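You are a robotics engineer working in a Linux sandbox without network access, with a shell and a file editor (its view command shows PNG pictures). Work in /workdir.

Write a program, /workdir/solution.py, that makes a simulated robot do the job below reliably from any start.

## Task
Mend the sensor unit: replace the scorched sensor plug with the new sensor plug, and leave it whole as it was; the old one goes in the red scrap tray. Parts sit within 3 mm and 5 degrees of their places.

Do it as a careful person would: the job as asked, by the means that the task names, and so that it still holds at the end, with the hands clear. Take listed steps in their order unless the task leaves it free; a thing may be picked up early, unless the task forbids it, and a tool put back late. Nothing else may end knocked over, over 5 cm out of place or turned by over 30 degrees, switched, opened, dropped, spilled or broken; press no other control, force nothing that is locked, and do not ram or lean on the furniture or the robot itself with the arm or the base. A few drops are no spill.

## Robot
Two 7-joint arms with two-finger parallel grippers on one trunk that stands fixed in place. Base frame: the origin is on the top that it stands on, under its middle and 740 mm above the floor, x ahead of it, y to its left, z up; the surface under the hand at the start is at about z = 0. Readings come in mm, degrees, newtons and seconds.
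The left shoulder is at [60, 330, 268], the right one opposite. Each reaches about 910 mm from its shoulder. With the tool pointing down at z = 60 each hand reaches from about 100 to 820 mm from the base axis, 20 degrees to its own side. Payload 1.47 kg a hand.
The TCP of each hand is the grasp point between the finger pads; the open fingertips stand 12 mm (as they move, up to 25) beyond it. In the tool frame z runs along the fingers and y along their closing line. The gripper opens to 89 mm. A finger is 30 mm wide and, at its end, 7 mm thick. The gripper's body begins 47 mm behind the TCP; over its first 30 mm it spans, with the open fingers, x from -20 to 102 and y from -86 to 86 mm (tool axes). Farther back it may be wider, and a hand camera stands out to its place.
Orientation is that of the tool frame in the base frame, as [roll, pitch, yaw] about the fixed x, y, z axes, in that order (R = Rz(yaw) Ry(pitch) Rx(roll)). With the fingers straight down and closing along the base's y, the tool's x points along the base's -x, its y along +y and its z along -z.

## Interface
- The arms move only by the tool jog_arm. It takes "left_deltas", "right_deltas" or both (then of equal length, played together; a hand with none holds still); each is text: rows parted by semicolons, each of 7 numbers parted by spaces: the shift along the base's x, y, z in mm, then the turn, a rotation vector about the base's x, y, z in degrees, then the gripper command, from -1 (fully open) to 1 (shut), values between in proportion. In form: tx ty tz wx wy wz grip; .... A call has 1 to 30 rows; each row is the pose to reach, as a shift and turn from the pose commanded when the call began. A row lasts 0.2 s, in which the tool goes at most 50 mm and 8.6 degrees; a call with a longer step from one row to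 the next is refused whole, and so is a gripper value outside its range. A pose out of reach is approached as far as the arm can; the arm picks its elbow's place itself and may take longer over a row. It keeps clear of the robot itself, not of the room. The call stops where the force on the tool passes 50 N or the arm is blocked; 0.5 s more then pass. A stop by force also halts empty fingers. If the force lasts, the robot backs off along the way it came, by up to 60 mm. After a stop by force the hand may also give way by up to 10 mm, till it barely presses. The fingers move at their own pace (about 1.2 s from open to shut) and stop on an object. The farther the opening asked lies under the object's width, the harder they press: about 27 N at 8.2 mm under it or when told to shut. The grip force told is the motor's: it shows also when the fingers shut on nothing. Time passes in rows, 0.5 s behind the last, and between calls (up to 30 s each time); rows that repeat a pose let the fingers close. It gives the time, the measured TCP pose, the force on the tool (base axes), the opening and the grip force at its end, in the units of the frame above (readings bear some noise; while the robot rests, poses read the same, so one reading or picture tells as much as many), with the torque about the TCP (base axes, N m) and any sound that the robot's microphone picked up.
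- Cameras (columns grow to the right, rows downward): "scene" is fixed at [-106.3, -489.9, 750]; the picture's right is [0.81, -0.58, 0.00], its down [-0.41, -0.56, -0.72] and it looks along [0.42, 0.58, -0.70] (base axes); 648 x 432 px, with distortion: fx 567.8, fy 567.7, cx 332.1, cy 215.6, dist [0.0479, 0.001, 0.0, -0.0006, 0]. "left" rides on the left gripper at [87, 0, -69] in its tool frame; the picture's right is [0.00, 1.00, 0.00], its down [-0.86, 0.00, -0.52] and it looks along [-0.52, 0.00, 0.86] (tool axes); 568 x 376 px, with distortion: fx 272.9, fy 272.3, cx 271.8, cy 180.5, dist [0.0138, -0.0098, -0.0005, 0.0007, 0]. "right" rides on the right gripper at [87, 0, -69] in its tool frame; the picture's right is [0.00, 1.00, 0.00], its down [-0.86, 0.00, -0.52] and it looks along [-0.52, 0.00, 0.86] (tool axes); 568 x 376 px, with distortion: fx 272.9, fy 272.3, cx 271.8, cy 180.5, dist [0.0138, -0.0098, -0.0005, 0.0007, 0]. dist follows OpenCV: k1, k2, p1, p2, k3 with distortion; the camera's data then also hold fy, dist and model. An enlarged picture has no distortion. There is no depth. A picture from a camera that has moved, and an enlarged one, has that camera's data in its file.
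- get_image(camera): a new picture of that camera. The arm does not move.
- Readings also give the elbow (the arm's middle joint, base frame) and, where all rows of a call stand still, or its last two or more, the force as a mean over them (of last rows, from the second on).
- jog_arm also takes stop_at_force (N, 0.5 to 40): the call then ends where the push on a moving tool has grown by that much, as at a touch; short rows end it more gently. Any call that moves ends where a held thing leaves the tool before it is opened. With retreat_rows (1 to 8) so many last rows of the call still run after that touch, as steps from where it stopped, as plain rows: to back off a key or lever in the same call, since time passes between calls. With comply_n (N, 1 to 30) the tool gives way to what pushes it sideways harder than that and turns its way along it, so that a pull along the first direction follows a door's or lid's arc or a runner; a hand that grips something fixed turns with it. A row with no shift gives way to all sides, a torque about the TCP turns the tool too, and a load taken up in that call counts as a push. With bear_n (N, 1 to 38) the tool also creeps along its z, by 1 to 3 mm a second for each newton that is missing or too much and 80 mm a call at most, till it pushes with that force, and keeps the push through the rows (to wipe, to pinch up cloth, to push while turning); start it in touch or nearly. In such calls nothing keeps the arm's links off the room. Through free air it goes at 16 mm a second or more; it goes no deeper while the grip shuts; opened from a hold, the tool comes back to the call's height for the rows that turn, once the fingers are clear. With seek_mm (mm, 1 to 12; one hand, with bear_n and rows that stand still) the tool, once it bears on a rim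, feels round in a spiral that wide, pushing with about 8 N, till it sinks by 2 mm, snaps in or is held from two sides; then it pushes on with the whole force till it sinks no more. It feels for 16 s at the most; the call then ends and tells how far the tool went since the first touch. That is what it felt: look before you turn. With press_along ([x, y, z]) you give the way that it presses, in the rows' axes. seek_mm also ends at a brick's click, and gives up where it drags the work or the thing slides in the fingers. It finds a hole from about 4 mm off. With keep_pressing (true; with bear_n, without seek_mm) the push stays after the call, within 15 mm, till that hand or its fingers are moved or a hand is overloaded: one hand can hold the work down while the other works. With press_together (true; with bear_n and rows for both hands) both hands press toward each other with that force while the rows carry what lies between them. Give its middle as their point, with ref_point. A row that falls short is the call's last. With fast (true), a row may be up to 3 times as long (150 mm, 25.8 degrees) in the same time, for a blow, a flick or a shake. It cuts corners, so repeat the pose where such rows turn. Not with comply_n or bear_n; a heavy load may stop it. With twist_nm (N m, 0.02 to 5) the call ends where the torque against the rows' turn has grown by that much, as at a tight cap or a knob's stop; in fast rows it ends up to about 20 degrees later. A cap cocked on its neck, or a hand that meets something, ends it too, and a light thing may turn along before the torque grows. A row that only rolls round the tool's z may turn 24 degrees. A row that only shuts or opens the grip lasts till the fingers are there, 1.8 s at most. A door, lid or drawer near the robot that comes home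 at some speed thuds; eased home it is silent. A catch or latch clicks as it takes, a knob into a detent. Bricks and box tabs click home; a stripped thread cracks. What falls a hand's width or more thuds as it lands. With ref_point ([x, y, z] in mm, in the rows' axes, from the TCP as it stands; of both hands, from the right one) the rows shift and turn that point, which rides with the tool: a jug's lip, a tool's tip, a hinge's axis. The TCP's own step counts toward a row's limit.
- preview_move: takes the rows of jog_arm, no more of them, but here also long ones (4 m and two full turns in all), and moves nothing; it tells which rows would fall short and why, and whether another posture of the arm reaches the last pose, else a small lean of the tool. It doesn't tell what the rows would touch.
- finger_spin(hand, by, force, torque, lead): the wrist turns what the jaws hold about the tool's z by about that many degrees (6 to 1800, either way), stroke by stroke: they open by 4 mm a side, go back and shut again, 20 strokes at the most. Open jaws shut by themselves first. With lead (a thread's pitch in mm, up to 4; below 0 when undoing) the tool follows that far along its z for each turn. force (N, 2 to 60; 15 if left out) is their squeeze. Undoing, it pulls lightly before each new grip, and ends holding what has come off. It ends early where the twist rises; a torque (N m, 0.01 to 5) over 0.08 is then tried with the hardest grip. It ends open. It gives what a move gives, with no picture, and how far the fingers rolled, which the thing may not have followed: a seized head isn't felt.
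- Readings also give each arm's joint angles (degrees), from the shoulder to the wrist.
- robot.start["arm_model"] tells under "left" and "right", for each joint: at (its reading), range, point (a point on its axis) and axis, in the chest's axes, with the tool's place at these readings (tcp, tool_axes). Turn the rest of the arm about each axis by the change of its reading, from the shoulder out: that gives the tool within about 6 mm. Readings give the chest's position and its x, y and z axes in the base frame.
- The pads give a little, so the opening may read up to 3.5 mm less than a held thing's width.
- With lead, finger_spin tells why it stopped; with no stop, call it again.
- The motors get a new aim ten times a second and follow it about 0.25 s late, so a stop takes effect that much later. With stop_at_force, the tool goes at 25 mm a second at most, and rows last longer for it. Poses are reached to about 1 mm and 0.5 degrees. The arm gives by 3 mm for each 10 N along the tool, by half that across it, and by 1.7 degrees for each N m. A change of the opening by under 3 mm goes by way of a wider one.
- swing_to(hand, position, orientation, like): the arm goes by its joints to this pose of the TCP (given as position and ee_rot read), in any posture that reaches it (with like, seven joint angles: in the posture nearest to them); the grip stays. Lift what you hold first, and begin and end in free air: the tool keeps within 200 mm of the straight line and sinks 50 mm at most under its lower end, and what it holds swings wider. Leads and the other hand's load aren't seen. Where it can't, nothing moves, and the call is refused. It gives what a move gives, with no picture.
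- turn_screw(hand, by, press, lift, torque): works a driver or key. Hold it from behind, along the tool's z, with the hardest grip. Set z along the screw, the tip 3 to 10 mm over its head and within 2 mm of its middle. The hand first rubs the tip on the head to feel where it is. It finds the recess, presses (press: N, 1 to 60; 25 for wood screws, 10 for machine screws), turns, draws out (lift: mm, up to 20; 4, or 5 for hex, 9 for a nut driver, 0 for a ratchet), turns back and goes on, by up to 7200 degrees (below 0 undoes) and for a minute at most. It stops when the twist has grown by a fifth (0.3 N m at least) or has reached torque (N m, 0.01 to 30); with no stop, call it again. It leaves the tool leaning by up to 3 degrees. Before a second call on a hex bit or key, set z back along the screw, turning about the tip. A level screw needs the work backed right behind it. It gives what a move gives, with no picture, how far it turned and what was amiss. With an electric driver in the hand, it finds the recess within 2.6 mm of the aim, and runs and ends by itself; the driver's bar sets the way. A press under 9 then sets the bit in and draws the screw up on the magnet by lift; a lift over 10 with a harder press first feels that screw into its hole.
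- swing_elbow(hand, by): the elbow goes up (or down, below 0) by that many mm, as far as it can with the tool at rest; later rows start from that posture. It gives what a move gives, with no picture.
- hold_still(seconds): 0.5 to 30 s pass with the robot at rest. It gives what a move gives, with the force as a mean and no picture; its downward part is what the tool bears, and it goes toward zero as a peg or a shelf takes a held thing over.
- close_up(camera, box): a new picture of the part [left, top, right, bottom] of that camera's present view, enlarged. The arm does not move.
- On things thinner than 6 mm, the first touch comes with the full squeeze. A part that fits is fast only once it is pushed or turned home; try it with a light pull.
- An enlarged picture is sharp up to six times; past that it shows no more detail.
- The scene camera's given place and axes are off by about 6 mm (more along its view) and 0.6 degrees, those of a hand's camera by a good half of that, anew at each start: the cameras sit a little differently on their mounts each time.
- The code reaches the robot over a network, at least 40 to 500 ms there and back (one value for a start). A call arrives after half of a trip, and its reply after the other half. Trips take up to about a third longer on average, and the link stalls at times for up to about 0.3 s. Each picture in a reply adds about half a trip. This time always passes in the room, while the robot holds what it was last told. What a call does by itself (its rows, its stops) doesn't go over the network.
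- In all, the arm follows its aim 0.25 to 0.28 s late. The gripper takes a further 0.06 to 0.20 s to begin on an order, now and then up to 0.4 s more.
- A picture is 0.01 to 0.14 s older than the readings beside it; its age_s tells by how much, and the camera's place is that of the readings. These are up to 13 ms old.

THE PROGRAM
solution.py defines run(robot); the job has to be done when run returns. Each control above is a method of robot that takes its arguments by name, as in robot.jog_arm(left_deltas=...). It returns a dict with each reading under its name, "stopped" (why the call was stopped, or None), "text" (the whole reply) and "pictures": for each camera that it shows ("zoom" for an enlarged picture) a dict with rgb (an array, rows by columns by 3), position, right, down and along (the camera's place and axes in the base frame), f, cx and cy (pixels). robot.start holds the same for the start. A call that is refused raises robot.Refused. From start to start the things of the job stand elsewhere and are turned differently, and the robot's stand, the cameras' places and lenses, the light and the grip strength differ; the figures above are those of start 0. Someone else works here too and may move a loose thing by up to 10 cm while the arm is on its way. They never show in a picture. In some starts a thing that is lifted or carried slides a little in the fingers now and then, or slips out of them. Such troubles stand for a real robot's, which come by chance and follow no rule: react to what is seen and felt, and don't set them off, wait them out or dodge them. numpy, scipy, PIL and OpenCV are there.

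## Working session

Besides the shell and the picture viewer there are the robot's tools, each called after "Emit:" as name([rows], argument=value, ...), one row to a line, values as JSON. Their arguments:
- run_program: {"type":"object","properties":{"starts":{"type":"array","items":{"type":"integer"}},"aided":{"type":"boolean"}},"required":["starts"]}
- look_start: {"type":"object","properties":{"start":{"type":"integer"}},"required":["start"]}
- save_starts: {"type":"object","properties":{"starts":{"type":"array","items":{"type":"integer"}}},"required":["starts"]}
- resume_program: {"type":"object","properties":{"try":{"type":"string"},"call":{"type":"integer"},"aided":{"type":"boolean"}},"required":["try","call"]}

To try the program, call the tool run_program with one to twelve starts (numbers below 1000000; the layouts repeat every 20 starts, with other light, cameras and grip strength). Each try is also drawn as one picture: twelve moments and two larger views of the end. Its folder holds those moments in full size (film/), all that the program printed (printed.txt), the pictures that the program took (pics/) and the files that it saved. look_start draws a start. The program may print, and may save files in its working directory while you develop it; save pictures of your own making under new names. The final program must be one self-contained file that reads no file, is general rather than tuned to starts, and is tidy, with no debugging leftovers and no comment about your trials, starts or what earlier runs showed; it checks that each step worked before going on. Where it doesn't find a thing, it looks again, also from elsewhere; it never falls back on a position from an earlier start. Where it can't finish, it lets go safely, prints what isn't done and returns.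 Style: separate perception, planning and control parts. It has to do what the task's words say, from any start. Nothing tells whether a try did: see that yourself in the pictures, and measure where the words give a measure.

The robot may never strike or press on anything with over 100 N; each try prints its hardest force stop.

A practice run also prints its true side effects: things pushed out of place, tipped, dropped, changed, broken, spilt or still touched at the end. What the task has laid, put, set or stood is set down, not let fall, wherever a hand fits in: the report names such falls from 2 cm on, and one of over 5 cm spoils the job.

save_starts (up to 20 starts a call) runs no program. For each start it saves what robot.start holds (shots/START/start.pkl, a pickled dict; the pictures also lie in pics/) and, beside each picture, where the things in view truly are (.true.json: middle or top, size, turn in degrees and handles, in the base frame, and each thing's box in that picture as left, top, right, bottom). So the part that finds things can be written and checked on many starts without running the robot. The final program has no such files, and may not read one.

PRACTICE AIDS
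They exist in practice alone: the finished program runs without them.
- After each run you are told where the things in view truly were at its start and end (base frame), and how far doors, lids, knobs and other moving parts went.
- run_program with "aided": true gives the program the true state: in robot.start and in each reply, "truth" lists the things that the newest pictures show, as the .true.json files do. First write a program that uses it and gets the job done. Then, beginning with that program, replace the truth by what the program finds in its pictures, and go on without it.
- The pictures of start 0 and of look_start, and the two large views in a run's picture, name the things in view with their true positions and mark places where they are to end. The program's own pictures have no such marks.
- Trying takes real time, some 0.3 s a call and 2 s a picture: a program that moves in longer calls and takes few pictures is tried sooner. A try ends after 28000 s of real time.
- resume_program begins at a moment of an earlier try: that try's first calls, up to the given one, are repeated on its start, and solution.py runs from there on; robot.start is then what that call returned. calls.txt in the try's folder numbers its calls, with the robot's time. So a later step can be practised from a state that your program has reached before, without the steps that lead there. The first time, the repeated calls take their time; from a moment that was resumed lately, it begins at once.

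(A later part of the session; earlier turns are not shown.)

```bash
cd /workdir && cat build.sh && wc -l src/* && cat src/10_geometry.py src/20_models.py
```

```text
#!/bin/sh
cd /workdir
if [ "$1" = final ]; then cat src/*.py > solution.py; else cat src/*.py dev/wrap.py $1 > solution.py; fi
python -c "import runpy; runpy.run_path('solution.py')" && wc -l solution.py
  151 src/10_geometry.py
  150 src/20_models.py
  435 src/30_perception.py
  303 src/40_planning.py
  186 src/50_control.py
  415 src/60_task.py
 1640 total
"""Replace the scorched plug of the sensor unit and close the unit again.

Lengths are in mm, angles in degrees, forces in N. Poses are 4 x 4 matrices in the base frame.
A part's frame has its origin in the middle of its foot, z up, and -x out of its front (the side
with the cover's window and the plug's key).

The left hand does the work. Each step is a loop of: find the part in pictures, stop if it is where
it belongs, otherwise pick it up as it lies and bring it nearer to that. A part that was moved or
has slipped out of the fingers is therefore simply found and fetched again.
"""
import contextlib
import itertools
import math
from dataclasses import dataclass, replace
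from functools import cached_property, lru_cache

import cv2
import numpy as np
from scipy import ndimage, optimize
from scipy.spatial.transform import Rotation


# ======================================================================================
# Geometry
# ======================================================================================

def shift(x=0.0, y=0.0, z=0.0):
    pose = np.eye(4)
    pose[:3, 3] = x, y, z
    return pose


def turn(x=0.0, y=0.0, z=0.0):
    """The turn by the rotation vector (x, y, z)."""
    pose = np.eye(4)
    pose[:3, :3] = cv2.Rodrigues(np.radians([x, y, z]))[0]
    return pose


def nudge(step):
    """The small motion (x, y, z, turn about x, y, z)."""
    return shift(*step[:3]) @ turn(*step[3:])


def placed(pose, position):
    """A pose with the same axes at another position."""
    moved = pose.copy()
    moved[:3, 3] = position
    return moved


def apply(pose, points):
    return np.asarray(points, float) @ pose[:3, :3].T + pose[:3, 3]


def invert(pose):
    return np.linalg.inv(pose)


def rotation_between(start, end):
    """The rotation vector, in base axes, that turns one pose's axes into the other's."""
    return Rotation.from_matrix(end[:3, :3] @ start[:3, :3].T).as_rotvec(degrees=True)


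def angle_between(start, end):
    return float(np.linalg.norm(rotation_between(start, end)))


def distance_between(start, end):
    return float(np.linalg.norm(end[:3, 3] - start[:3, 3]))


def between(start, end, share):
    """The pose that share of the way from start to end."""
    axes = turn(*rotation_between(start, end) * share) @ start
    return placed(axes, start[:3, 3] + (end[:3, 3] - start[:3, 3]) * share)


def subdivide(poses, length, angle):
    """The path through the poses, without its first, in steps no longer than length and angle."""
    steps = []
    for start, end in zip(poses, poses[1:]):
        count = math.ceil(max(distance_between(start, end) / length, angle_between(start, end) / angle) - 1e-6)
        steps += [between(start, end, (step + 1) / count) for step in range(count)]
    return steps or [poses[-1]]


def heading(pose):
    """The turn about the vertical of a part or a tool, read from its y axis."""
    return math.degrees(math.atan2(-pose[0, 1], pose[1, 1]))


def slope(height):
    """The angle between the vertical and a unit vector of that height."""
    return math.degrees(math.acos(min(max(height, -1.0), 1.0)))


def wrap(angle):
    return (angle + 180.0) % 360.0 - 180.0


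def directions(count):
    """Unit vectors spread evenly over all directions."""
    heights = np.linspace(-1.0, 1.0, count)
    angles = np.arange(count) * math.pi * (3.0 - math.sqrt(5.0))
    return np.column_stack([np.sqrt(1.0 - heights ** 2) * wave(angles) for wave in (np.cos, np.sin)] + [heights])


@dataclass(frozen=True)
class Box:
    """A box of one colour, with edges rounded by bevel."""
    low: tuple
    high: tuple
    colour: str = ""
    bevel: float = 0.0

    @cached_property
    def corners(self):
        return np.array(list(itertools.product(*zip(self.low, self.high))), float)

    @cached_property
    def middle(self):
        return self.corners.mean(axis=0)

    def distance(self, points):
        """How far each point lies outside the box."""
        outside = np.maximum(np.subtract(self.low, points), np.subtract(points, self.high))
        return np.linalg.norm(np.maximum(outside, 0.0), axis=-1)

    def hides(self, eye, points):
        """Whether the box stands between the eye and each point."""
        rays = points - eye
        rays = np.where(np.abs(rays) < 1e-9, 1e-9, rays)
        near, far = (self.low - eye) / rays, (self.high - eye) / rays
        enter, leave = np.minimum(near, far).max(axis=1), np.maximum(near, far).min(axis=1)
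        return (enter < leave) & (enter < 1.0) & (leave > 0.0)

    def patches(self, size):
        """The faces cut into patches of about that size: their middles, normals and areas."""
        extent = np.subtract(self.high, self.low)
        counts = np.maximum(np.round(extent / size), 1).astype(int)
        ticks = [low + (np.arange(count) + 0.5) * length / count
                 for low, length, count in zip(self.low, extent, counts)]
        rows = []
        for axis, side in itertools.product(range(3), (-1, 1)):
            face = list(ticks)
            face[axis] = [self.high[axis] if side > 0 else self.low[axis]]
            area = np.prod(np.delete(extent / counts, axis))
            rows += [(*point, *np.eye(3)[axis] * side, area) for point in itertools.product(*face)]
        rows = np.array(rows)
        return rows[:, :3], rows[:, 3:6], rows[:, 6]


# ======================================================================================
# Models of the things and of the hand
# ======================================================================================

SIGHT_LINES = directions(800).astype(np.float32)
ON_ANY_FACE = (np.eye(4), turn(y=-90), turn(y=90), turn(x=90), turn(x=-90), turn(x=180))


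@dataclass(frozen=True, eq=False)
class Surface:
    points: np.ndarray
    normals: np.ndarray
    areas: np.ndarray
    colours: np.ndarray


@dataclass(frozen=True, eq=False)
class Part:
    """A thing made of boxes, the first of which is its body."""
    name: str
    boxes: tuple
    grain: float            # the size of the patches that stand for its surface
    marks: tuple = ()       # patches of colour on it or around it, which give no outline
    solids: tuple = ()      # what the hand must keep clear of, where that differs from the boxes
    stances: tuple = ON_ANY_FACE    # the ways it can rest on something level, upright first

    @property
    def body(self):
        return self.boxes[0]

    @cached_property
    def corners(self):
        return np.vstack([box.corners for box in self.boxes + self.marks])

    @cached_property
    def size(self):
        return float(np.linalg.norm(np.ptp(self.corners, axis=0)))

    @cached_property
    def surface(self):
        pieces = self.boxes + self.marks
        found = []
        for box in pieces:
            points, normals, areas = box.patches(self.grain)
            bare = areas > 0.1 * self.grain ** 2
            for other in pieces:
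                bare &= other.distance(points + 0.05 * normals) > 0.0
            found.append((points[bare], normals[bare], areas[bare], np.full(bare.sum(), box.colour)))
        return Surface(*map(np.concatenate, zip(*found)))

    @cached_property
    def telling_areas(self):
        """For each of the SIGHT_LINES, the area of each patch that shows a plain colour from there."""
        points, plain = self.surface.points, self.surface.areas * (self.surface.colours != "mixed")
        areas = np.tile(plain.astype(np.float32), (len(SIGHT_LINES), 1))
        for box in self.boxes:
            apart = box.distance(points) > 0.3
            for row, line in zip(areas, SIGHT_LINES):
                row[apart & box.hides(self.body.middle + 150.0 * line, points)] = 0.0
        return areas

    def centre(self, pose):
        return apply(pose, self.body.middle)

    def bottom(self, pose):
        return float(apply(pose, self.corners)[:, 2].min())


def plug(name, colour):
    boxes = (Box((-6, -12, 0), (6, 12, 14), colour, 1.0),
             Box((-0.25, 0.55, 14), (0.25, 10.55, 31.4), "ribbon", 0.2),
             Box((-2, 0.6, 31.4), (2, 10.4, 38), "black", 0.4))     # tab
    marks = (Box((-6.1, -12.1, 0.2), (6.1, 12.1, 4), "mixed"),      # contacts and latches
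             Box((-8.3, -6.5, 0), (-6.1, -3.5, 4.4), "mixed"))      # key
    propped_by_key = turn(y=-100)
    return Part(name, boxes, 2.0, marks, stances=(np.eye(4), propped_by_key, *ON_ANY_FACE[2:5]))


NEW_PLUG = plug("new sensor plug", "blue")
OLD_PLUG = plug("scorched sensor plug", "brown")

COVER = Part("cover", grain=4.0, boxes=(Box((-23, -30, 0), (23, 30, 52), "yellow", 0.6),), marks=(
    Box((-15, -22, 52), (15, 22, 52.1), "white"),           # label
    Box((-8, -2, 52.1), (0, 2, 52.2), "black"),             # arrow
    Box((-23.1, -3, 34), (-23, 17, 46), "black")))          # window

TRAY = Part("scrap tray", grain=8.0, boxes=(Box((-50, -60, 0), (50, 60, 30), "red"),), solids=(
    Box((-50, -60, 0), (50, 60, 3)),
    Box((-50, -60, 0), (-46, 60, 30)), Box((46, -60, 0), (50, 60, 30)),
    Box((-50, -60, 0), (50, -56, 30)), Box((-50, 56, 0), (50, 60, 30))))
TRAY_FLOOR = 3.0
TRAY_ROOM = Box((-46, -56, 0), (46, 56, 26))

UNIT = Part("sensor unit", grain=8.0, boxes=(
    Box((-45, -70, 0), (45, 70, 14)),                       # plate
    Box((-11, -92, 0), (11, 92, 5)),                        # ears
    Box((-20, -50, 14), (20, 50, 27)),                      # clamps
    Box((-23, -30, 14), (23, 30, 32)),                      # housing
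    Box((-20, -27, 32), (20, 27, 39.3)),                    # board
    Box((-8, -14, 39.3), (8, 14, 44.5))))                   # socket
COVER_SEAT_HEIGHT = 32.0
PLUG_SEAT_HEIGHT = 40.0

# The leaflet is known by the lower part of its sheet and the table seen around that.
LEAFLET = Part("leaflet", grain=10.0, boxes=(Box((0, -210, 0), (0.1, 210, 60), "paper"),), marks=(
    Box((0, -240, -30), (0.1, 240, 0), "table"),
    Box((0, -240, 0), (0.1, -210, 120), "table"),
    Box((0, 210, 0), (0.1, 240, 120), "table")),
    solids=(Box((-3, -215, 0), (200, 215, 300)),))
LEAFLET_LEAN = 27.0

STAND = Part("robot's stand", grain=50.0, boxes=(
    Box((-90, -50, 0), (35, 50, 60)),                       # foot of the mast
    Box((-150, -26, 60), (75, 26, 107)),                    # bracket
    Box((-50, -20, 107), (0, 20, 900)),                     # mast
    Box((0, 270, 0), (120, 390, 330)), Box((0, -390, 0), (120, -270, 330))))    # shoulders

DOWN = turn(y=180.0)        # the tool with its fingers straight down and its camera toward the robot
FULL_OPENING = 88.8
FINGER_WIDTH = 30.0
ROUNDED_TIP = 2.0           # the end of a finger that gives no hold
WRIST_RING = np.array([apply(turn(z=angle), (76, 0, -247)) for angle in range(0, 360, 30)])
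WRIST_RADIUS = 45.0         # of the arm's last bend, which lies somewhere on that ring in the tool frame


def fingertip(opening):
    """How far the fingertips stand beyond the TCP."""
    return float(np.interp(opening, (0, 13, 27, 45, 67, 89), (24.6, 25.3, 25.2, 23.7, 19.6, 12.4)))


def fingers(opening):
    """Both fingers in the tool frame, each as pad, backing, knuckle and link."""
    tip, boxes = fingertip(opening), []
    for half_width, inner, outer, back, front in ((15, 0, 7, 55, 0), (13, 0, 13, 55, 12),
                                                  (15, 6, 24, 62, 44), (15, 10, 40, 80, 58)):
        for side in (-1, 1):
            low, high = sorted((side * (opening / 2 + inner), side * (opening / 2 + outer)))
            boxes.append(Box((-half_width, low, tip - back), (half_width, high, tip - front)))
    return boxes


def hand_body(opening):
    """The hand behind the fingers, in the tool frame."""
    span = 52.0 + 0.4 * opening
    return [Box((-15, -span, -85), (15, span, -42)),        # linkages
            Box((-20, -50, -77), (20, 50, -47)),            # palm
            Box((20, -20, -115), (104, 20, -47)),           # camera
            Box((-55, -55, -290), (48, 55, -77))]           # motor and wrist
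```

```bash
cd /workdir && cat src/30_perception.py
```

```text
# ======================================================================================
# Perception
# ======================================================================================

# Colours are told apart in the plane of log(red / green) and log(blue / green).
TABLE_CHROMA = np.array([-0.20, 0.12])
HUES = {                    # hue, its spread, least and most saturation
    "red": (-5, 20, 0.25, 9.0),
    "brown": (-48, 24, 0.14, 9.0),
    "ribbon": (-55, 30, 0.12, 9.0),
    "yellow": (-78, 18, 0.25, 9.0),
    "blue": (148, 22, 0.37, 9.0),
    "table": (149, 40, 0.10, 0.42),
}
WHEN_DARK = {"ribbon": 0.6, "brown": 0.0}   # the likeness of a dark pixel to colours that may look black
CONTRASTS = {               # the mix of log(red, green, blue) in which a colour stands out at an edge
    "yellow": (1, 0, -1), "brown": (1, 0, -1), "ribbon": (0.3, 0, -1),
    "blue": (-1, 0, 1), "black": (-0.3, -0.3, -0.4),
}


def log_colours(rgb):
    """Chroma (two channels) and brightness of each pixel."""
    levels = np.log(cv2.GaussianBlur(rgb, (0, 0), 0.7) + 4.0)
    return levels[..., ::2] - levels[..., 1:2], levels.max(axis=-1)


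def told_pose(picture):
    pose = shift(*picture["position"])
    axes = np.column_stack([picture[name] for name in ("right", "down", "along")])
    pose[:3, :3] = Rotation.from_matrix(axes).as_matrix()
    return pose


class Camera:
    """What is known of the hand camera: its pose on the tool, and how the table looks to it."""

    def __init__(self, picture, tool):
        self.told_mount = invert(tool) @ told_pose(picture)
        self.mount = self.told_mount
        self.cast = np.zeros(2, np.float32)
        self.table_brightness = 0.0

    def balance(self, views):
        """Take colour cast and brightness from the table, the commonest bluish colour in wide views."""
        chroma, brightness = log_colours(np.vstack([view.rgb for view in views]))
        bluish = chroma[..., 1] - chroma[..., 0] > 0.15
        chroma, self.table_brightness = chroma[bluish], float(np.median(brightness[bluish]))
        bins = np.arange(-0.8, 0.8, 0.01)
        counts = ndimage.gaussian_filter(np.histogram2d(*chroma.T, bins=(bins, bins))[0], 2.0)
        commonest = bins[list(np.unravel_index(counts.argmax(), counts.shape))] + 0.005
        self.cast = (commonest - TABLE_CHROMA).astype(np.float32)


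class View:
    """A picture, free of distortion, with the place it was taken from."""

    def __init__(self, picture, camera, tool, opening):
        self.camera, self.tool, self.opening = camera, tool, opening
        self.focal = np.array([picture["f"], picture.get("fy", picture["f"])])
        self.centre = np.array([picture["cx"], picture["cy"]])
        rgb = np.ascontiguousarray(picture["rgb"], np.float32)
        if picture.get("dist") is not None:
            lens = np.diag([*self.focal, 1.0])
            lens[:2, 2] = self.centre
            rgb = cv2.undistort(rgb, lens, np.array(picture["dist"], float))
        self.rgb = rgb
        self.size = np.array(rgb.shape[1::-1])
        self._likeness = {}

    @property
    def pose(self):
        return self.tool @ self.camera.mount

    def project(self, points, pose=None):
        local = apply(invert(self.pose if pose is None else pose), points)
        return local[..., :2] / np.maximum(local[..., 2:], 1.0) * self.focal + self.centre

    def frames(self, points):
        """Whether each point lies within the picture."""
        pixels = self.project(points)
        return ((pixels > 4) & (pixels < self.size - 5)).all(axis=-1)

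    def ray(self, pixel):
        direction = self.pose[:3, :3] @ np.append((pixel - self.centre) / self.focal, 1.0)
        return direction / np.linalg.norm(direction)

    def point_at(self, pixel, height):
        """Where the pixel's line of sight comes down to that height."""
        eye, ray = self.pose[:3, 3], self.ray(pixel)
        return eye + ray * (height - eye[2]) / min(ray[2], -0.05)

    def scale_at(self, point):
        """Pixels to the mm at that point."""
        return self.focal[0] / max(apply(invert(self.pose), point)[2], 1.0)

    def sample(self, image, pixels):
        column, row = np.moveaxis(np.clip(np.round(pixels), 0, self.size - 1).astype(int), -1, 0)
        return image[row, column]

    @cached_property
    def unblocked(self):
        """1 where the room is seen, 0 on the fingers and on the picture's border."""
        mask = np.zeros(self.rgb.shape[:2], np.uint8)
        mask[2:-2, 2:-2] = 1
        for box in fingers(self.opening):
            pixels = self.project(box.corners, self.camera.mount)
            cv2.fillConvexPoly(mask, cv2.convexHull(np.round(pixels).astype(np.int32)), 0)
        return mask

    def likeness(self, colour):
        """Per pixel: from 1 where it has the colour to -1 where it has not; 0 where nothing is seen."""
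        if colour not in self._likeness:
            self._likeness[colour] = (np.clip(self._margin(colour), -1, 1) * self.unblocked).astype(np.float32)
        return self._likeness[colour]

    def _margin(self, colour):
        chroma, brightness = log_colours(self.rgb)
        red, blue = np.moveaxis(chroma - self.camera.cast, -1, 0)
        saturation = np.hypot(red, blue)
        small = cv2.resize(brightness, None, fx=0.1, fy=0.1, interpolation=cv2.INTER_AREA)
        darker = cv2.resize(ndimage.median_filter(small, 11), tuple(self.size)) - brightness
        black = np.maximum(darker - 0.3, self.camera.table_brightness - brightness - 0.8) / 0.15
        if colour == "mixed":
            return np.zeros_like(black)
        if colour == "black":
            return black
        if colour == "white":
            return (0.2 - saturation) / 0.05
        if colour == "paper":
            return -self._margin("table")
        hue, spread, least, most = HUES[colour]
        off_hue = np.abs(wrap(np.degrees(np.arctan2(blue, red)) - hue))
        margin = np.minimum((spread - off_hue) / 6.0, np.minimum(saturation - least, most - saturation) / 0.06)
        margin = np.maximum(margin, np.minimum(black, WHEN_DARK.get(colour, -1.0)))
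        glare = np.minimum(-darker - 0.15, 0.3 - saturation) / 0.05
        return np.maximum(margin, np.minimum(glare, 0.0))


def blobs(part, view, point):
    """The middle pixels and areas (mm2, were they at the point) of the patches in the part's colour."""
    labels, count = ndimage.label(ndimage.binary_fill_holes(view.likeness(part.body.colour) > 0.0))
    if not count:
        return []
    numbers = np.arange(1, count + 1)
    areas = ndimage.sum(labels > 0, labels, numbers) / view.scale_at(point) ** 2
    faces = part.body.patches(1e3)[2]
    numbers = numbers[(areas > 0.2 * faces.min())]
    middles = ndimage.center_of_mass(labels > 0, labels, numbers)
    return [(np.array(middle[::-1]), areas[number - 1]) for middle, number in zip(middles, numbers)]


def sightings(part, view, height):
    """Points, at about that height, where the view shows something of the part's colour."""
    middle = view.point_at(view.centre, height)
    return [view.point_at(pixel, height) for pixel, _ in blobs(part, view, middle)]


def triangulate(views, pixels):
    """The point nearest to the lines of sight of one pixel in each view."""
    across = [np.eye(3) - np.outer(view.ray(pixel), view.ray(pixel)) for view, pixel in zip(views, pixels)]
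    return np.linalg.lstsq(sum(across), sum(a @ view.pose[:3, 3] for a, view in zip(across, views)), rcond=None)[0]


def agreement(part, views, poses):
    """How well the views show the part's colours at each pose: the area that agrees, and its share."""
    surface = part.surface
    colours, colour_of = np.unique(surface.colours, return_inverse=True)
    points, normals = surface.points.astype(np.float32).T, surface.normals.astype(np.float32).T
    agreed, seen = np.zeros(len(poses)), np.zeros(len(poses))
    for view in views:
        local = (invert(view.pose) @ poses).astype(np.float32)
        axes, origins = local[:, :3, :3], local[:, :3, 3:]
        x, y, z = np.moveaxis(axes @ points + origins, 1, 0)
        z = np.maximum(z, 1.0)
        eyes = -(np.swapaxes(axes, 1, 2) @ origins)[..., 0]
        areas = part.telling_areas[((eyes - part.body.middle) @ SIGHT_LINES.T).argmax(axis=1)]
        weights = np.maximum(eyes @ normals - (points * normals).sum(axis=0), 0.0) * areas / z ** 3
        columns = np.clip(x / z * view.focal[0] + view.centre[0] + 0.5, 0, view.size[0] - 1).astype(int)
        rows = np.clip(y / z * view.focal[1] + view.centre[1] + 0.5, 0, view.size[1] - 1).astype(int)
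        likeness = np.stack([view.likeness(colour) for colour in colours])[colour_of, rows, columns]
        agreed += (weights * likeness).sum(axis=1)
        seen += (weights * np.maximum(np.abs(likeness), 0.5)).sum(axis=1)
    return agreed, agreed / np.maximum(seen, 1e-12)


def match(part, views, poses, spread, stages=4, trials=480):
    """The pose that agrees best with the views, by a random search from the given poses.

    spread gives the first steps along and about the base's axes. Each stage of four rounds halves
    the number of rival poses, down to three. Returns the pose and its share.
    """
    random = np.random.default_rng(0)
    poses = np.array(poses)
    scores = agreement(part, views, poses)[0]
    for number in range(4 * stages):
        best = np.argsort(-scores)[:3 * 2 ** (stages - 1 - number // 4)]
        poses, scores = poses[best], scores[best]
        tried = np.repeat(poses, trials // len(poses), axis=0)
        steps = random.normal(size=(len(tried), 6)) * spread * 0.075 ** (number / (4 * stages))
        steps *= random.random(steps.shape) < 0.6
        centres = tried[:, :3, :3] @ part.body.middle + tried[:, :3, 3] + steps[:, :3]
        tried[:, :3, :3] = Rotation.from_rotvec(steps[:, 3:], degrees=True).as_matrix() @ tried[:, :3, :3]
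        tried[:, :3, 3] = centres - tried[:, :3, :3] @ part.body.middle
        results = agreement(part, views, tried)[0].reshape(len(poses), -1)
        winners = tried.reshape(len(poses), -1, 4, 4)[np.arange(len(poses)), results.argmax(axis=1)]
        better = results.max(axis=1) > scores
        poses[better], scores[better] = winners[better], results.max(axis=1)[better]
    pose = poses[scores.argmax()]
    return pose, share_of(part, views, pose)


def share_of(part, views, pose):
    return float(agreement(part, views, pose[None])[1][0])


def outline(part, eye):
    """Points on the part's outline as seen from the eye: place, direction, outward direction, contrast."""
    rows = []
    for box in part.boxes:
        low, high = np.add(box.low, box.bevel), np.subtract(box.high, box.bevel)
        for axis, side_a, side_b in itertools.product(range(3), (-1, 1), (-1, 1)):
            a, b = (axis + 1) % 3, (axis + 2) % 3
            start = low.copy()
            start[a] = high[a] if side_a > 0 else low[a]
            start[b] = high[b] if side_b > 0 else low[b]
            sight, length = eye - start, high[axis] - low[axis]
            count = int(length / (0.6 * part.grain))
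            if count < 1 or (sight[a] * side_a > 0) == (sight[b] * side_b > 0):
                continue
            along = np.eye(3)[axis]
            outward = np.cross(along, sight)
            outward *= np.sign(outward[a] * side_a + outward[b] * side_b) / np.linalg.norm(outward)
            spots = ((np.arange(count) + 0.5) / count * 0.85 + 0.075) * length
            points = start + outward * box.bevel + np.outer(spots, along)
            nearer = points + 0.3 * sight / np.linalg.norm(sight)
            seen = np.ones(count, bool)
            for mark in part.marks:
                seen &= mark.distance(points) > 0.0
            for other, aside in itertools.product(part.boxes, (-0.5, 0.5)):
                if other is not box:
                    seen &= ~other.hides(eye, nearer + outward * aside)
            rows += [(*point, *along, *outward, *CONTRASTS[box.colour]) for point in points[seen]]
    return np.hsplit(np.array(rows), 4)


class Edges:
    """The edges that a view shows within reach (mm) of a part's outline."""

    def __init__(self, part, view, pose, reach):
        points, along, outward, contrasts = outline(part, apply(invert(pose), view.pose[:3, 3]))
        pixels = view.project(apply(pose, points))
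        tangents = view.project(apply(pose, points + 0.1 * along)) - pixels
        tangents /= np.linalg.norm(tangents, axis=1, keepdims=True)
        normals = tangents[:, ::-1] * (1, -1)
        normals *= np.sign((normals * (view.project(apply(pose, points + 0.1 * outward)) - pixels))
                           .sum(axis=1, keepdims=True))

        reach = max(round(reach * view.scale_at(part.centre(pose))), 3)
        steps = np.arange(-reach - 4, reach + 4.01, 0.5)
        grid = (pixels[:, None, None] + steps[:, None, None] * normals[:, None, None]
                + np.arange(-3, 4)[:, None] * tangents[:, None, None])
        profiles = cv2.remap(view.rgb, grid.astype(np.float32).reshape(len(points), -1, 2), None, cv2.INTER_LINEAR,
                             borderMode=cv2.BORDER_REPLICATE).reshape(len(points), len(steps), 7, 3).mean(axis=2)
        kernel = np.arange(-8, 9) * np.exp(-np.arange(-8, 9) ** 2 / 18.0)
        levels = np.einsum("nsc,nc->ns", np.log(profiles + 6.0), contrasts)
        drops = ndimage.correlate1d(levels, -kernel / kernel[9:].sum(), axis=1)[:, 8:-8]
        best = (drops * np.exp(-0.5 * (steps[8:-8] / reach) ** 2)).argmax(axis=1)

        # The edge lies where the colours of its two sides are mixed half and half.
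        each = np.arange(len(points))
        window = profiles[each[:, None], best[:, None] + 8 + np.arange(-6, 7)]
        outside = window[:, -2:].mean(axis=1)
        change = window[:, :2].mean(axis=1) - outside
        mix = np.einsum("nsc,nc->ns", window - outside[:, None], change) / ((change ** 2).sum(axis=1)[:, None] + 1e-6)
        offsets = steps[best + 8] + (np.clip(mix, 0, 1).sum(axis=1) - 6.5) * 0.5

        inside = view.frames(apply(pose, points))
        good = inside & (drops[each, best] > 0.1) & (best > 0) & (best < drops.shape[1] - 1)
        self.view, self.points, self.normals = view, points[good], normals[good]
        self.pixels = (pixels + offsets[:, None] * normals)[good]
        self.share = good.sum() / max(inside.sum(), 1)

    def misfit(self, pose, camera_pose=None):
        """How many pixels the outline at that pose lies outside each edge."""
        return ((self.view.project(apply(pose, self.points), camera_pose) - self.pixels) * self.normals).sum(axis=1)


def tempered(misfits, scale):
    """Misfits for a least-squares fit, with those far beyond scale (pixels) counting for little."""
    return np.sign(misfits) * scale * np.sqrt(np.log1p((misfits / scale) ** 2))


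def edge_support(part, view, pose):
    """The share of the part's outline that lies right on an edge in the view."""
    edges = Edges(part, view, pose, 0.8)
    off = edges.misfit(pose) / view.scale_at(part.centre(pose))
    return edges.share * float(np.exp(-(off / 0.4) ** 2).sum()) / max(len(off), 1)


def merit(part, views, pose):
    """How well a pose fits the views, by colours and by edges; 2 at best."""
    return share_of(part, views, pose) + float(np.mean([edge_support(part, view, pose) for view in views]))


def refine(part, views, pose, slack, reaches=(2.5, 1.5, 0.8, 0.8)):
    """Move the pose, by about slack along and about its own axes, till the outline lies on the edges."""
    pivot = shift(*part.body.middle)

    def moved(step):
        return pose @ pivot @ nudge(step * slack) @ invert(pivot)

    def misfit(step):
        return np.concatenate([tempered(found.misfit(moved(step)), reach) for found in edges] + [step])

    step = np.zeros(6)
    for reach in reaches:
        edges = [Edges(part, view, moved(step), reach) for view in views]
        step = optimize.least_squares(misfit, step).x
    return moved(step)


LEAST_SHARE = 0.4           # of a part's colours that must agree for it to count as seen


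def poses_at(part, centre, stances, turn_step=15):
    """Poses with the part's body at centre, in each of the stances and facing all ways."""
    return [shift(*centre) @ turn(z=yaw) @ stance @ shift(*-part.body.middle)
            for stance in stances for yaw in range(0, 360, turn_step)]


def levelled(part, pose):
    """The pose tipped about the body's middle into the nearest stance."""
    up = max((pose[:3, :3] @ stance[2, :3] for stance in part.stances), key=lambda vector: vector[2])
    hinge = np.cross(up, (0, 0, 1))
    centre = shift(*part.centre(pose))
    return centre @ turn(*hinge * slope(up[2]) / max(np.linalg.norm(hinge), 1e-9)) @ invert(centre) @ pose


def locate_standing(part, view, spots):
    """The rough pose and share of a part that stands upright with its body at one of the spots."""
    poses = [pose for spot in spots[:20] for pose in poses_at(part, spot, part.stances[:1], 30)]
    if not poses:
        return None, -1.0
    return match(part, [view], poses, np.array([part.grain, part.grain, 0, 0, 0, 10]), trials=240)


def locate_leaflet(views):
    """The pose of the leaflet's sheet, from wide views; None if there is none."""
    poses = [shift(x, y) @ turn(z=yaw) @ turn(y=LEAFLET_LEAN)
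             for x in range(240, 620, 20) for y in range(-300, 360, 30) for yaw in range(-30, 31, 10)]
    pose, share = match(LEAFLET, views, poses, np.array([8, 12, 0, 0, 0, 3]))
    return pose if share > LEAST_SHARE else None


def pinpoint(part, views, point):
    """About where close views of the point show the part's body; None if one of them does not."""
    pixels = []
    for view in views:
        found = blobs(part, view, point)
        if not found:
            return None
        aside = [np.linalg.norm(pixel - view.project(point)) / view.scale_at(point) for pixel, _ in found]
        pixels.append(max(zip(found, aside), key=lambda f: math.sqrt(f[0][1]) - 0.3 * f[1])[0][0])
    return np.clip(triangulate(views, pixels), (-math.inf, -math.inf, 5.0), (math.inf, math.inf, 90.0))


def locate(part, views, point, expected):
    """The pose of a part that lies anyhow with its body at about the point; None if it does not fit.

    Of poses that fit about equally well, the expected one is preferred, then one that rests level.
    """
    def refine_level(pose):
        return refine(part, views, pose, np.array([3, 3, 3, *8 * np.abs(pose[2, :3])]))

    steps = [part.grain] * 3
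    free, _ = match(part, views, poses_at(part, point, part.stances), np.array(steps + [10, 10, 10]), stages=6)
    free = refine(part, views, free, np.array([3, 3, 3, 8, 8, 8]))
    level, _ = match(part, views, [levelled(part, free)], np.array(steps + [0, 0, 5]), trials=160)
    rivals = [(free, 0.0), (refine_level(level), 0.08)]
    if np.linalg.norm(part.centre(expected) - point) < 20.0:
        rivals.append((refine_level(levelled(part, expected)), 0.1))
    pose = facing(part, views, max(rivals, key=lambda rival: merit(part, views, rival[0]) + rival[1])[0])
    fits = min(share_of(part, [view], pose) for view in views) > LEAST_SHARE and merit(part, views, pose) > 1.0
    return pose if fits else None


def is_still_at(part, view, pose):
    """Whether the view shows the part where it was measured."""
    found = refine(part, [view], pose, np.array([1.0, 1.0, 1.0, 1.0, 1.0, 1.0]), (1.5, 0.8))
    return distance_between(found, pose) < 2.0 and merit(part, [view], found) > 0.6


def locate_held(part, view, expected):
    """The pose of a part between the fingers, down which it may have slid; None if it is not seen."""
    slack = np.array([0.1, 0.3, 2.0, 0.3, 0.7, 0.3])
    poses = [refine(part, [view], expected @ shift(z=-slide), slack, (1.2, 0.8)) for slide in range(-2, 11, 2)]
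    pose = facing(part, [view], max(poses, key=lambda pose: merit(part, [view], pose)))
    return pose if share_of(part, [view], pose) > LEAST_SHARE else None


def calibrate(camera, views, guess):
    """Find how the camera really sits on the tool, from views all round the seated cover.

    Returns the cover's pose, or None if the views do not fit one cover.
    """
    def posed(step):
        return (camera.told_mount @ nudge(step[:6] * (3, 3, 5, 0.4, 0.4, 0.4)),
                guess @ nudge([step[6], step[7], 0, 0, 0, step[8]]))

    def misfit(step):
        mount, pose = posed(step)
        return np.concatenate([tempered(found.misfit(pose, found.view.tool @ mount), 0.7) for found in edges]
                              + [step[:6]])

    edges = []
    for view in views:
        pose, _ = match(COVER, [view], [guess], np.array([5, 5, 3, 0, 0, 4]), trials=120)
        edges.append(Edges(COVER, view, refine(COVER, [view], pose, np.array([4, 4, 4, 0.5, 0.5, 3])), 0.8))
    step = np.zeros(9)
    for _ in range(2):
        step = optimize.least_squares(misfit, step).x
        camera.mount, cover = posed(step)
        edges = [Edges(COVER, view, cover, 0.8) for view in views]
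    if min(found.share for found in edges) < 0.5 or np.median(np.abs(misfit(step))) > 0.75:
        camera.mount = camera.told_mount
        return None
    return facing(COVER, views, cover)


def facing(part, views, pose):
    """The pose or the one turned half round, whichever the views show."""
    return max((pose, pose @ turn(z=180)), key=lambda candidate: merit(part, views, candidate))
```

```bash
cd /workdir && cat src/40_planning.py
```

```text
# ======================================================================================
# Planning
# ======================================================================================

SHOULDER = np.array([60.0, 330.0])
HUB = (330.0, 60.0)             # a place over which the arm can always pass
HIGH_POSE = shift(330.0, 120.0, 450.0) @ DOWN
HIGHEST_TRAVEL = 420.0
TRAVEL_GAP = 8.0                # kept by the hand on its way, beyond its margins
LOAD_GAP = 15.0                 # kept by a carried part, which may slide down in the fingers
FITTING_HEIGHT = {COVER: 47.0, NEW_PLUG: 31.7, OLD_PLUG: 31.7}      # of the TCP over a part's foot
LOOSE_PARTS = (COVER, NEW_PLUG, OLD_PLUG)
MOST_LEAN = 26.0                # from which a part that is let go rocks back rather than topples
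TILTS = np.arange(-62.5, 63.0, 2.5)
TILTED = np.array([turn(y=tilt) @ DOWN for tilt in TILTS])


@dataclass(frozen=True, eq=False)
class Grip:
    """A way to hold a part: the tool's pose in the part's frame, the width and the area gripped."""
    part: Part
    tool: np.ndarray
    width: float
    area: float

    def tool_for(self, part_pose):
        return part_pose @ self.tool

    def part_for(self, tool_pose):
        return tool_pose @ invert(self.tool)


@lru_cache(maxsize=None)
def hand_points(opening):
    """Points on the hand, in the tool frame, and the margin that each keeps from other things."""
    sizes = [(3, 1.0)] * 2 + [(5, 2.0)] * 2 + [(8, 5.0)] * 4 + [(15, 8.0)] * 3 + [(20, 12.0)]
    clouds = [np.vstack([box.patches(size)[0], box.corners])
              for box, (size, _) in zip(fingers(opening) + hand_body(opening), sizes)]
    margins = [np.full(len(cloud), margin) for cloud, (_, margin) in zip(clouds, sizes)]
    return np.vstack(clouds), np.concatenate(margins)


class Scene:
    """Where the things were last seen."""

    def __init__(self):
        self.poses = {STAND: np.eye(4)}
        self.overviews = []
        self.cramped = []       # where a part stood and could not be gripped for fitting

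    def solids(self, without=()):
        for part, pose in self.poses.items():
            if part not in without:
                yield part, invert(pose), part.solids or part.boxes

    def gaps(self, points, without=(), far=60.0):
        """How far each point is from the nearest thing, up to far."""
        gaps = np.full(len(points), far)
        for part, into_part, boxes in self.solids(without):
            local = apply(into_part, points)
            corners = np.vstack([box.corners for box in boxes])
            near = Box(corners.min(axis=0), corners.max(axis=0)).distance(local) < far
            for box in boxes if near.any() else ():
                gaps[near] = np.minimum(gaps[near], box.distance(local[near]))
        return gaps

    def clearance(self, points, without=()):
        """How far each point is from the table and the things on it."""
        return np.minimum(self.gaps(points, without), points[:, 2])

    def hand_clearance(self, tool, opening, without=()):
        points, margins = hand_points(round(opening))
        wrist = self.clearance(apply(tool, WRIST_RING), (*without, STAND)).min() - WRIST_RADIUS
        return float((self.clearance(apply(tool, points), without) - margins).min(initial=wrist))

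    def is_clear(self, tools, opening, load):
        """Whether the hand, and the part held by the grip load, can pass through these poses."""
        without = (load.part,) if load else ()
        for tool in tools:
            if self.hand_clearance(tool, opening, without) < TRAVEL_GAP:
                return False
            if load and self.clearance(apply(load.part_for(tool), load.part.surface.points), without).min() < LOAD_GAP:
                return False
        return True

    def height_under(self, pose, part):
        """The height of what lies under a part's body."""
        line = np.array([(*part.centre(pose)[:2], height) for height in range(60)])
        return float(line[self.gaps(line, (part,)) == 0.0, 2].max(initial=0.0))

    def hides(self, eye, point, without=()):
        return any(box.hides(apply(into_part, eye), apply(into_part, [point]))[0]
                   for _, into_part, boxes in self.solids(without) for box in boxes)

    def shows(self, part, point, eye):
        """Whether the eye has a free view of a part at about that point."""
        near = point + 0.15 * (eye - point)
        return not any(self.hides(eye, near + aside, (part,)) for aside in ((9, 9, 0), (9, -9, 0), (-9, 9, 0), (-9, -9, 0)))

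    def is_decoy(self, eye, point):
        """Whether what is seen toward the point is only a drawing on the leaflet or the robot's stand."""
        return self.hides(eye, point, without=set(self.poses) - {LEAFLET, STAND})

    def is_bare(self, spot, radius):
        """Whether the overviews show nothing but table around the spot."""
        x, y = np.mgrid[-radius:radius + 1:4, -radius:radius + 1:4].reshape(2, -1)
        points = np.column_stack([x + spot[0], y + spot[1], np.zeros(len(x))])[np.hypot(x, y) <= radius]
        bare = np.max([view.sample(view.likeness("table"), view.project(points)) for view in self.overviews], axis=0)
        return (bare > 0.0).mean() > 0.98


def bearing(point):
    """The direction in which a point lies from the shoulder."""
    return math.degrees(math.atan2(point[1] - SHOULDER[1], point[0] - SHOULDER[0]))


def wrist_angle(tool, near=-20.0):
    """About the angle of the wrist joint that holds the tool so; the joint cannot turn all round."""
    return near + wrap(heading(tool) - bearing(tool[:3, 3]) - 180.0 - near)


def headings_at(point, wrist):
    """Headings that the tool can take over the point, those nearest to that wrist angle first."""
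    first = min(max(wrist, -140.0), 120.0)
    angles = [first + offset for offset in sorted(range(-315, 316, 45), key=abs)]
    return [angle + bearing(point) + 180.0 for angle in angles if -185.0 < angle < 150.0]


def crossing(start, goal, swing, via=()):
    """Poses from start to goal that turn about the vertical by swing and pass over the via points."""
    places = [start[:3, 3], *[np.array([*point, start[2, 3]]) for point in via], goal[:3, 3]]
    marks = np.linspace(0.0, 1.0, len(places))
    unswung = turn(z=-swing) @ goal
    count = max(math.ceil(abs(swing) / 60.0), 1) * (len(places) - 1)
    return [placed(turn(z=swing * share) @ between(start, unswung, share),
                   [np.interp(share, marks, column) for column in np.transpose(places)])
            for share in np.linspace(0.0, 1.0, count + 1)]


def routes(scene, start, goal, wrist, opening, load):
    """Clear ways from start to goal, simplest first: straight, or up, across and down."""
    swing = wrist_angle(goal) + bearing(goal[:3, 3]) - wrist_angle(start, wrist) - bearing(start[:3, 3])
    lowest = max(start[2, 3], goal[2, 3])
    heights = [lowest + rise for rise in (0, 12, 25, 40, 55, 75, 100, 140, 200, 280, 360)
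               if rise == 0 or lowest + rise <= HIGHEST_TRAVEL]
    for via in ((), (HUB,)):
        ends = [(start, goal)] * (not via) + [
            (placed(start, (*start[:2, 3], height)), placed(goal, (*goal[:2, 3], height))) for height in heights]
        for first, last in ends:
            across = crossing(first, last, swing, via)
            if scene.is_clear([first, *subdivide(across, 15.0, 10.0)], opening, load):
                yield [*across, goal]
                break


def fitting_grips(part):
    """The grips from above on a part's two ends, with which it can be pressed home."""
    width = part.body.high[1] - part.body.low[1]
    return [Grip(part, shift(z=FITTING_HEIGHT[part]) @ turn(z=yaw) @ DOWN, width, math.inf) for yaw in (0, 180)]


def other_grips(part, pose, steepest=50.0):
    """All firm grips on a part as it lies that come from no more than steepest off the vertical."""
    surface, grips = part.surface, []
    closings = [turn(z=yaw) for yaw in (0, 90, 180, 270)] + [turn(x=90), turn(x=-90)]
    for closing, slant in itertools.product(closings, range(0, 360, 5)):
        axes = shift(*part.body.middle) @ closing @ turn(y=slant)
        if slope(-(pose @ axes)[2, 2]) > steepest:
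            continue
        x, y, z = apply(invert(axes), surface.points).T
        sideways = surface.normals @ axes[:3, 1]
        nearest = apply(invert(axes), part.body.corners)[:, 2].min()
        for aside, depth in itertools.product(np.arange(-6, 7) * part.grain, np.arange(5, 12) * 0.5 * part.grain):
            covered = (np.abs(x - aside) < FINGER_WIDTH / 2) & (z < nearest + depth)
            if not covered.any():
                continue
            low, high = y[covered].min(), y[covered].max()
            covered &= z < nearest + depth - ROUNDED_TIP
            area = min(surface.areas[covered & (y < low + 0.5) & (sideways < -0.9)].sum(),
                       surface.areas[covered & (y > high - 0.5) & (sideways > 0.9)].sum())
            if area > 7 * part.grain ** 2 and high - low > 8.0:
                tool = axes @ shift(aside, (low + high) / 2, nearest + depth - fingertip(high - low))
                grips.append(Grip(part, tool, high - low, area))
    return grips


@lru_cache(maxsize=None)
def hand_depths(opening):
    """How far the hand, with its margins, reaches below the TCP in each of the TILTED poses."""
    points, margins = hand_points(opening)
    return (margins - TILTED[:, 2, :3] @ points.T).max(axis=1)


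def setting(grip, upright):
    """The cost and the tool pose of the best way to set the gripped part down at the origin.

    The part may lean a little, since it then rocks onto its lowest face. With upright, the fewer
    quarter turns that face is from its foot, the better.
    """
    poses = grip.part_for(TILTED)
    ups = poses[:, 2, :3]
    depths = -(ups @ grip.part.corners.T).min(axis=1) - poses[:, 2, 3]
    leans = np.degrees(np.arccos(np.minimum(np.abs(ups).max(axis=1), 1.0)))
    quarters = np.where(np.abs(ups).argmax(axis=1) < 2, 1, 1 - np.sign(ups[:, 2]))
    costs = 300.0 * quarters * upright + 0.4 * np.abs(TILTS) + leans + 0.04 * leans ** 2
    costs[(leans > MOST_LEAN) | (depths < hand_depths(round(grip.width)) + 1.0)] = math.inf
    best = costs.argmin()
    return costs[best], shift(*-grip.part.centre(poses[best])[:2], depths[best]) @ TILTED[best]


def grips_to_move(part, pose, upright):
    """Grips with which to carry a part off and set it down, best first."""
    def cost(grip):
        weak = max(0.0, 1.0 - grip.area / (32 * part.grain ** 2))
        off_centre = abs(grip.part.centre(invert(grip.tool))[0])
        return setting(grip, upright)[0] + 0.5 * slope(-grip.tool_for(pose)[2, 2]) + 100.0 * weak + 0.3 * off_centre

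    costs = {grip: cost(grip) for grip in other_grips(part, pose)}
    return sorted((grip for grip in costs if costs[grip] < math.inf), key=costs.get)


@dataclass(frozen=True, eq=False)
class Approach:
    """How the open hand comes to a grip: from start along its axis to goal."""
    grip: Grip
    opening: float
    start: np.ndarray
    goal: np.ndarray


def approaches(scene, grips):
    """For each of the grips that there is room for, the approach to it."""
    for grip in grips:
        part = grip.part
        goal = grip.tool_for(scene.poses[part])
        if slope(-goal[2, 2]) > 50.0 or scene.hand_clearance(goal, grip.width, (part,)) < 0.0:
            continue
        for gap in (20.0, 12.0, 7.0):
            opening = min(grip.width + gap, FULL_OPENING)
            back = fingertip(opening) - apply(invert(grip.tool), part.corners)[:, 2].min() + 12.0
            start = goal @ shift(z=-back)
            if all(scene.hand_clearance(tool, opening, (part,)) >= 0.0 for tool in subdivide([start, goal], 8.0, 90.0)):
                yield Approach(grip, opening, start, goal)
                break


def free_spots(scene, part, near):
    """Places on the bare table where a part can stand and be picked up again, best first."""
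    radius = part.size / 2 + 15.0
    spots = np.array(list(itertools.product(range(160, 541, 20), range(-340, 521, 20), [5.0])))
    from_shoulder = np.linalg.norm(spots[:, :2] - SHOULDER, axis=1)
    spots = spots[(from_shoulder > 240) & (from_shoulder < 640) & (np.linalg.norm(spots, axis=1) > 190)]
    spots = spots[scene.gaps(spots, (part,), far=200.0) > radius + 20.0]
    costs = np.linalg.norm(spots[:, :2] - near[:2], axis=1)
    for other in LOOSE_PARTS:
        if other is not part and other in scene.poses:
            costs += 3.0 * np.maximum(150.0 - np.linalg.norm(spots[:, :2] - scene.poses[other][:2, 3], axis=1), 0.0)
    taken = list(scene.cramped)
    for spot in spots[np.argsort(costs)]:
        if all(np.linalg.norm((spot - other)[:2]) > 50.0 for other in taken) and scene.is_bare(spot, radius):
            taken.append(spot)
            yield np.array([*spot[:2], 0.0])


def set_down_poses(scene, grip, spots, wrist, upright):
    """Tool poses, best first, in which the gripped part rests at one of the spots with room for the hand."""
    tool, opening = setting(grip, upright)[1], min(grip.width + 16.0, FULL_OPENING)
    if slope(-tool[2, 2]) > 20.0:       # the arm bends best with tilted fingers pointing back toward it
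        wrist = -125.0
    for spot in spots:
        for yaw in headings_at(spot, wrist):
            pose = shift(*spot) @ turn(z=yaw) @ tool
            if scene.hand_clearance(pose, opening, (grip.part,)) >= 0.0:
                yield pose


def close_viewpoints(point, wrist):
    """Tool poses that give the camera a slanted, and so glare-free, close view of the point."""
    for height, yaw, aside in itertools.product((115.0, 180.0), headings_at(point, wrist), (-55.0, 55.0)):
        yield shift(*point) @ turn(z=yaw) @ shift(0.0, aside, height) @ DOWN


def wide_viewpoints(point):
    """Tool poses from which the camera sees the table around the point, from different sides."""
    for yaw, aside in ((0, 130), (0, -130), (90, 0), (170, 0), (45, 0), (0, 0)):
        yield shift(*point[:2], 270.0) @ turn(z=yaw) @ shift(y=aside) @ DOWN
    yield from SURVEY_POSES + SPARE_SURVEY_POSES


SURVEY_POSES = [shift(320, y, 400) @ turn(y=22) @ DOWN for y in (270, 70, -130)]
SPARE_SURVEY_POSES = [shift(x, y, z) @ turn(z=yaw) @ turn(y=tilt) @ DOWN for x, y, z, yaw, tilt in (
    (300, -60, 350, 0, 0), (450, 130, 400, 0, 15), (380, 430, 380, 0, 15), (330, 100, 380, 90, 15),
    (380, -330, 400, 0, 22))]


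def calibration_viewpoints(cover):
    """Groups of tool poses round the seated cover; one pose of each group is needed."""
    centre = cover[:3, 3]
    yield [shift(*centre) @ shift(30, aside, 170) @ DOWN for aside in (50, -50)]
    for yaws in ((90, 70, 110), (170, 150, 190), (0, 20, -15)):
        yield [shift(*centre) @ turn(z=yaw) @ shift(z=height) @ DOWN for height in (102, 140) for yaw in yaws]
```

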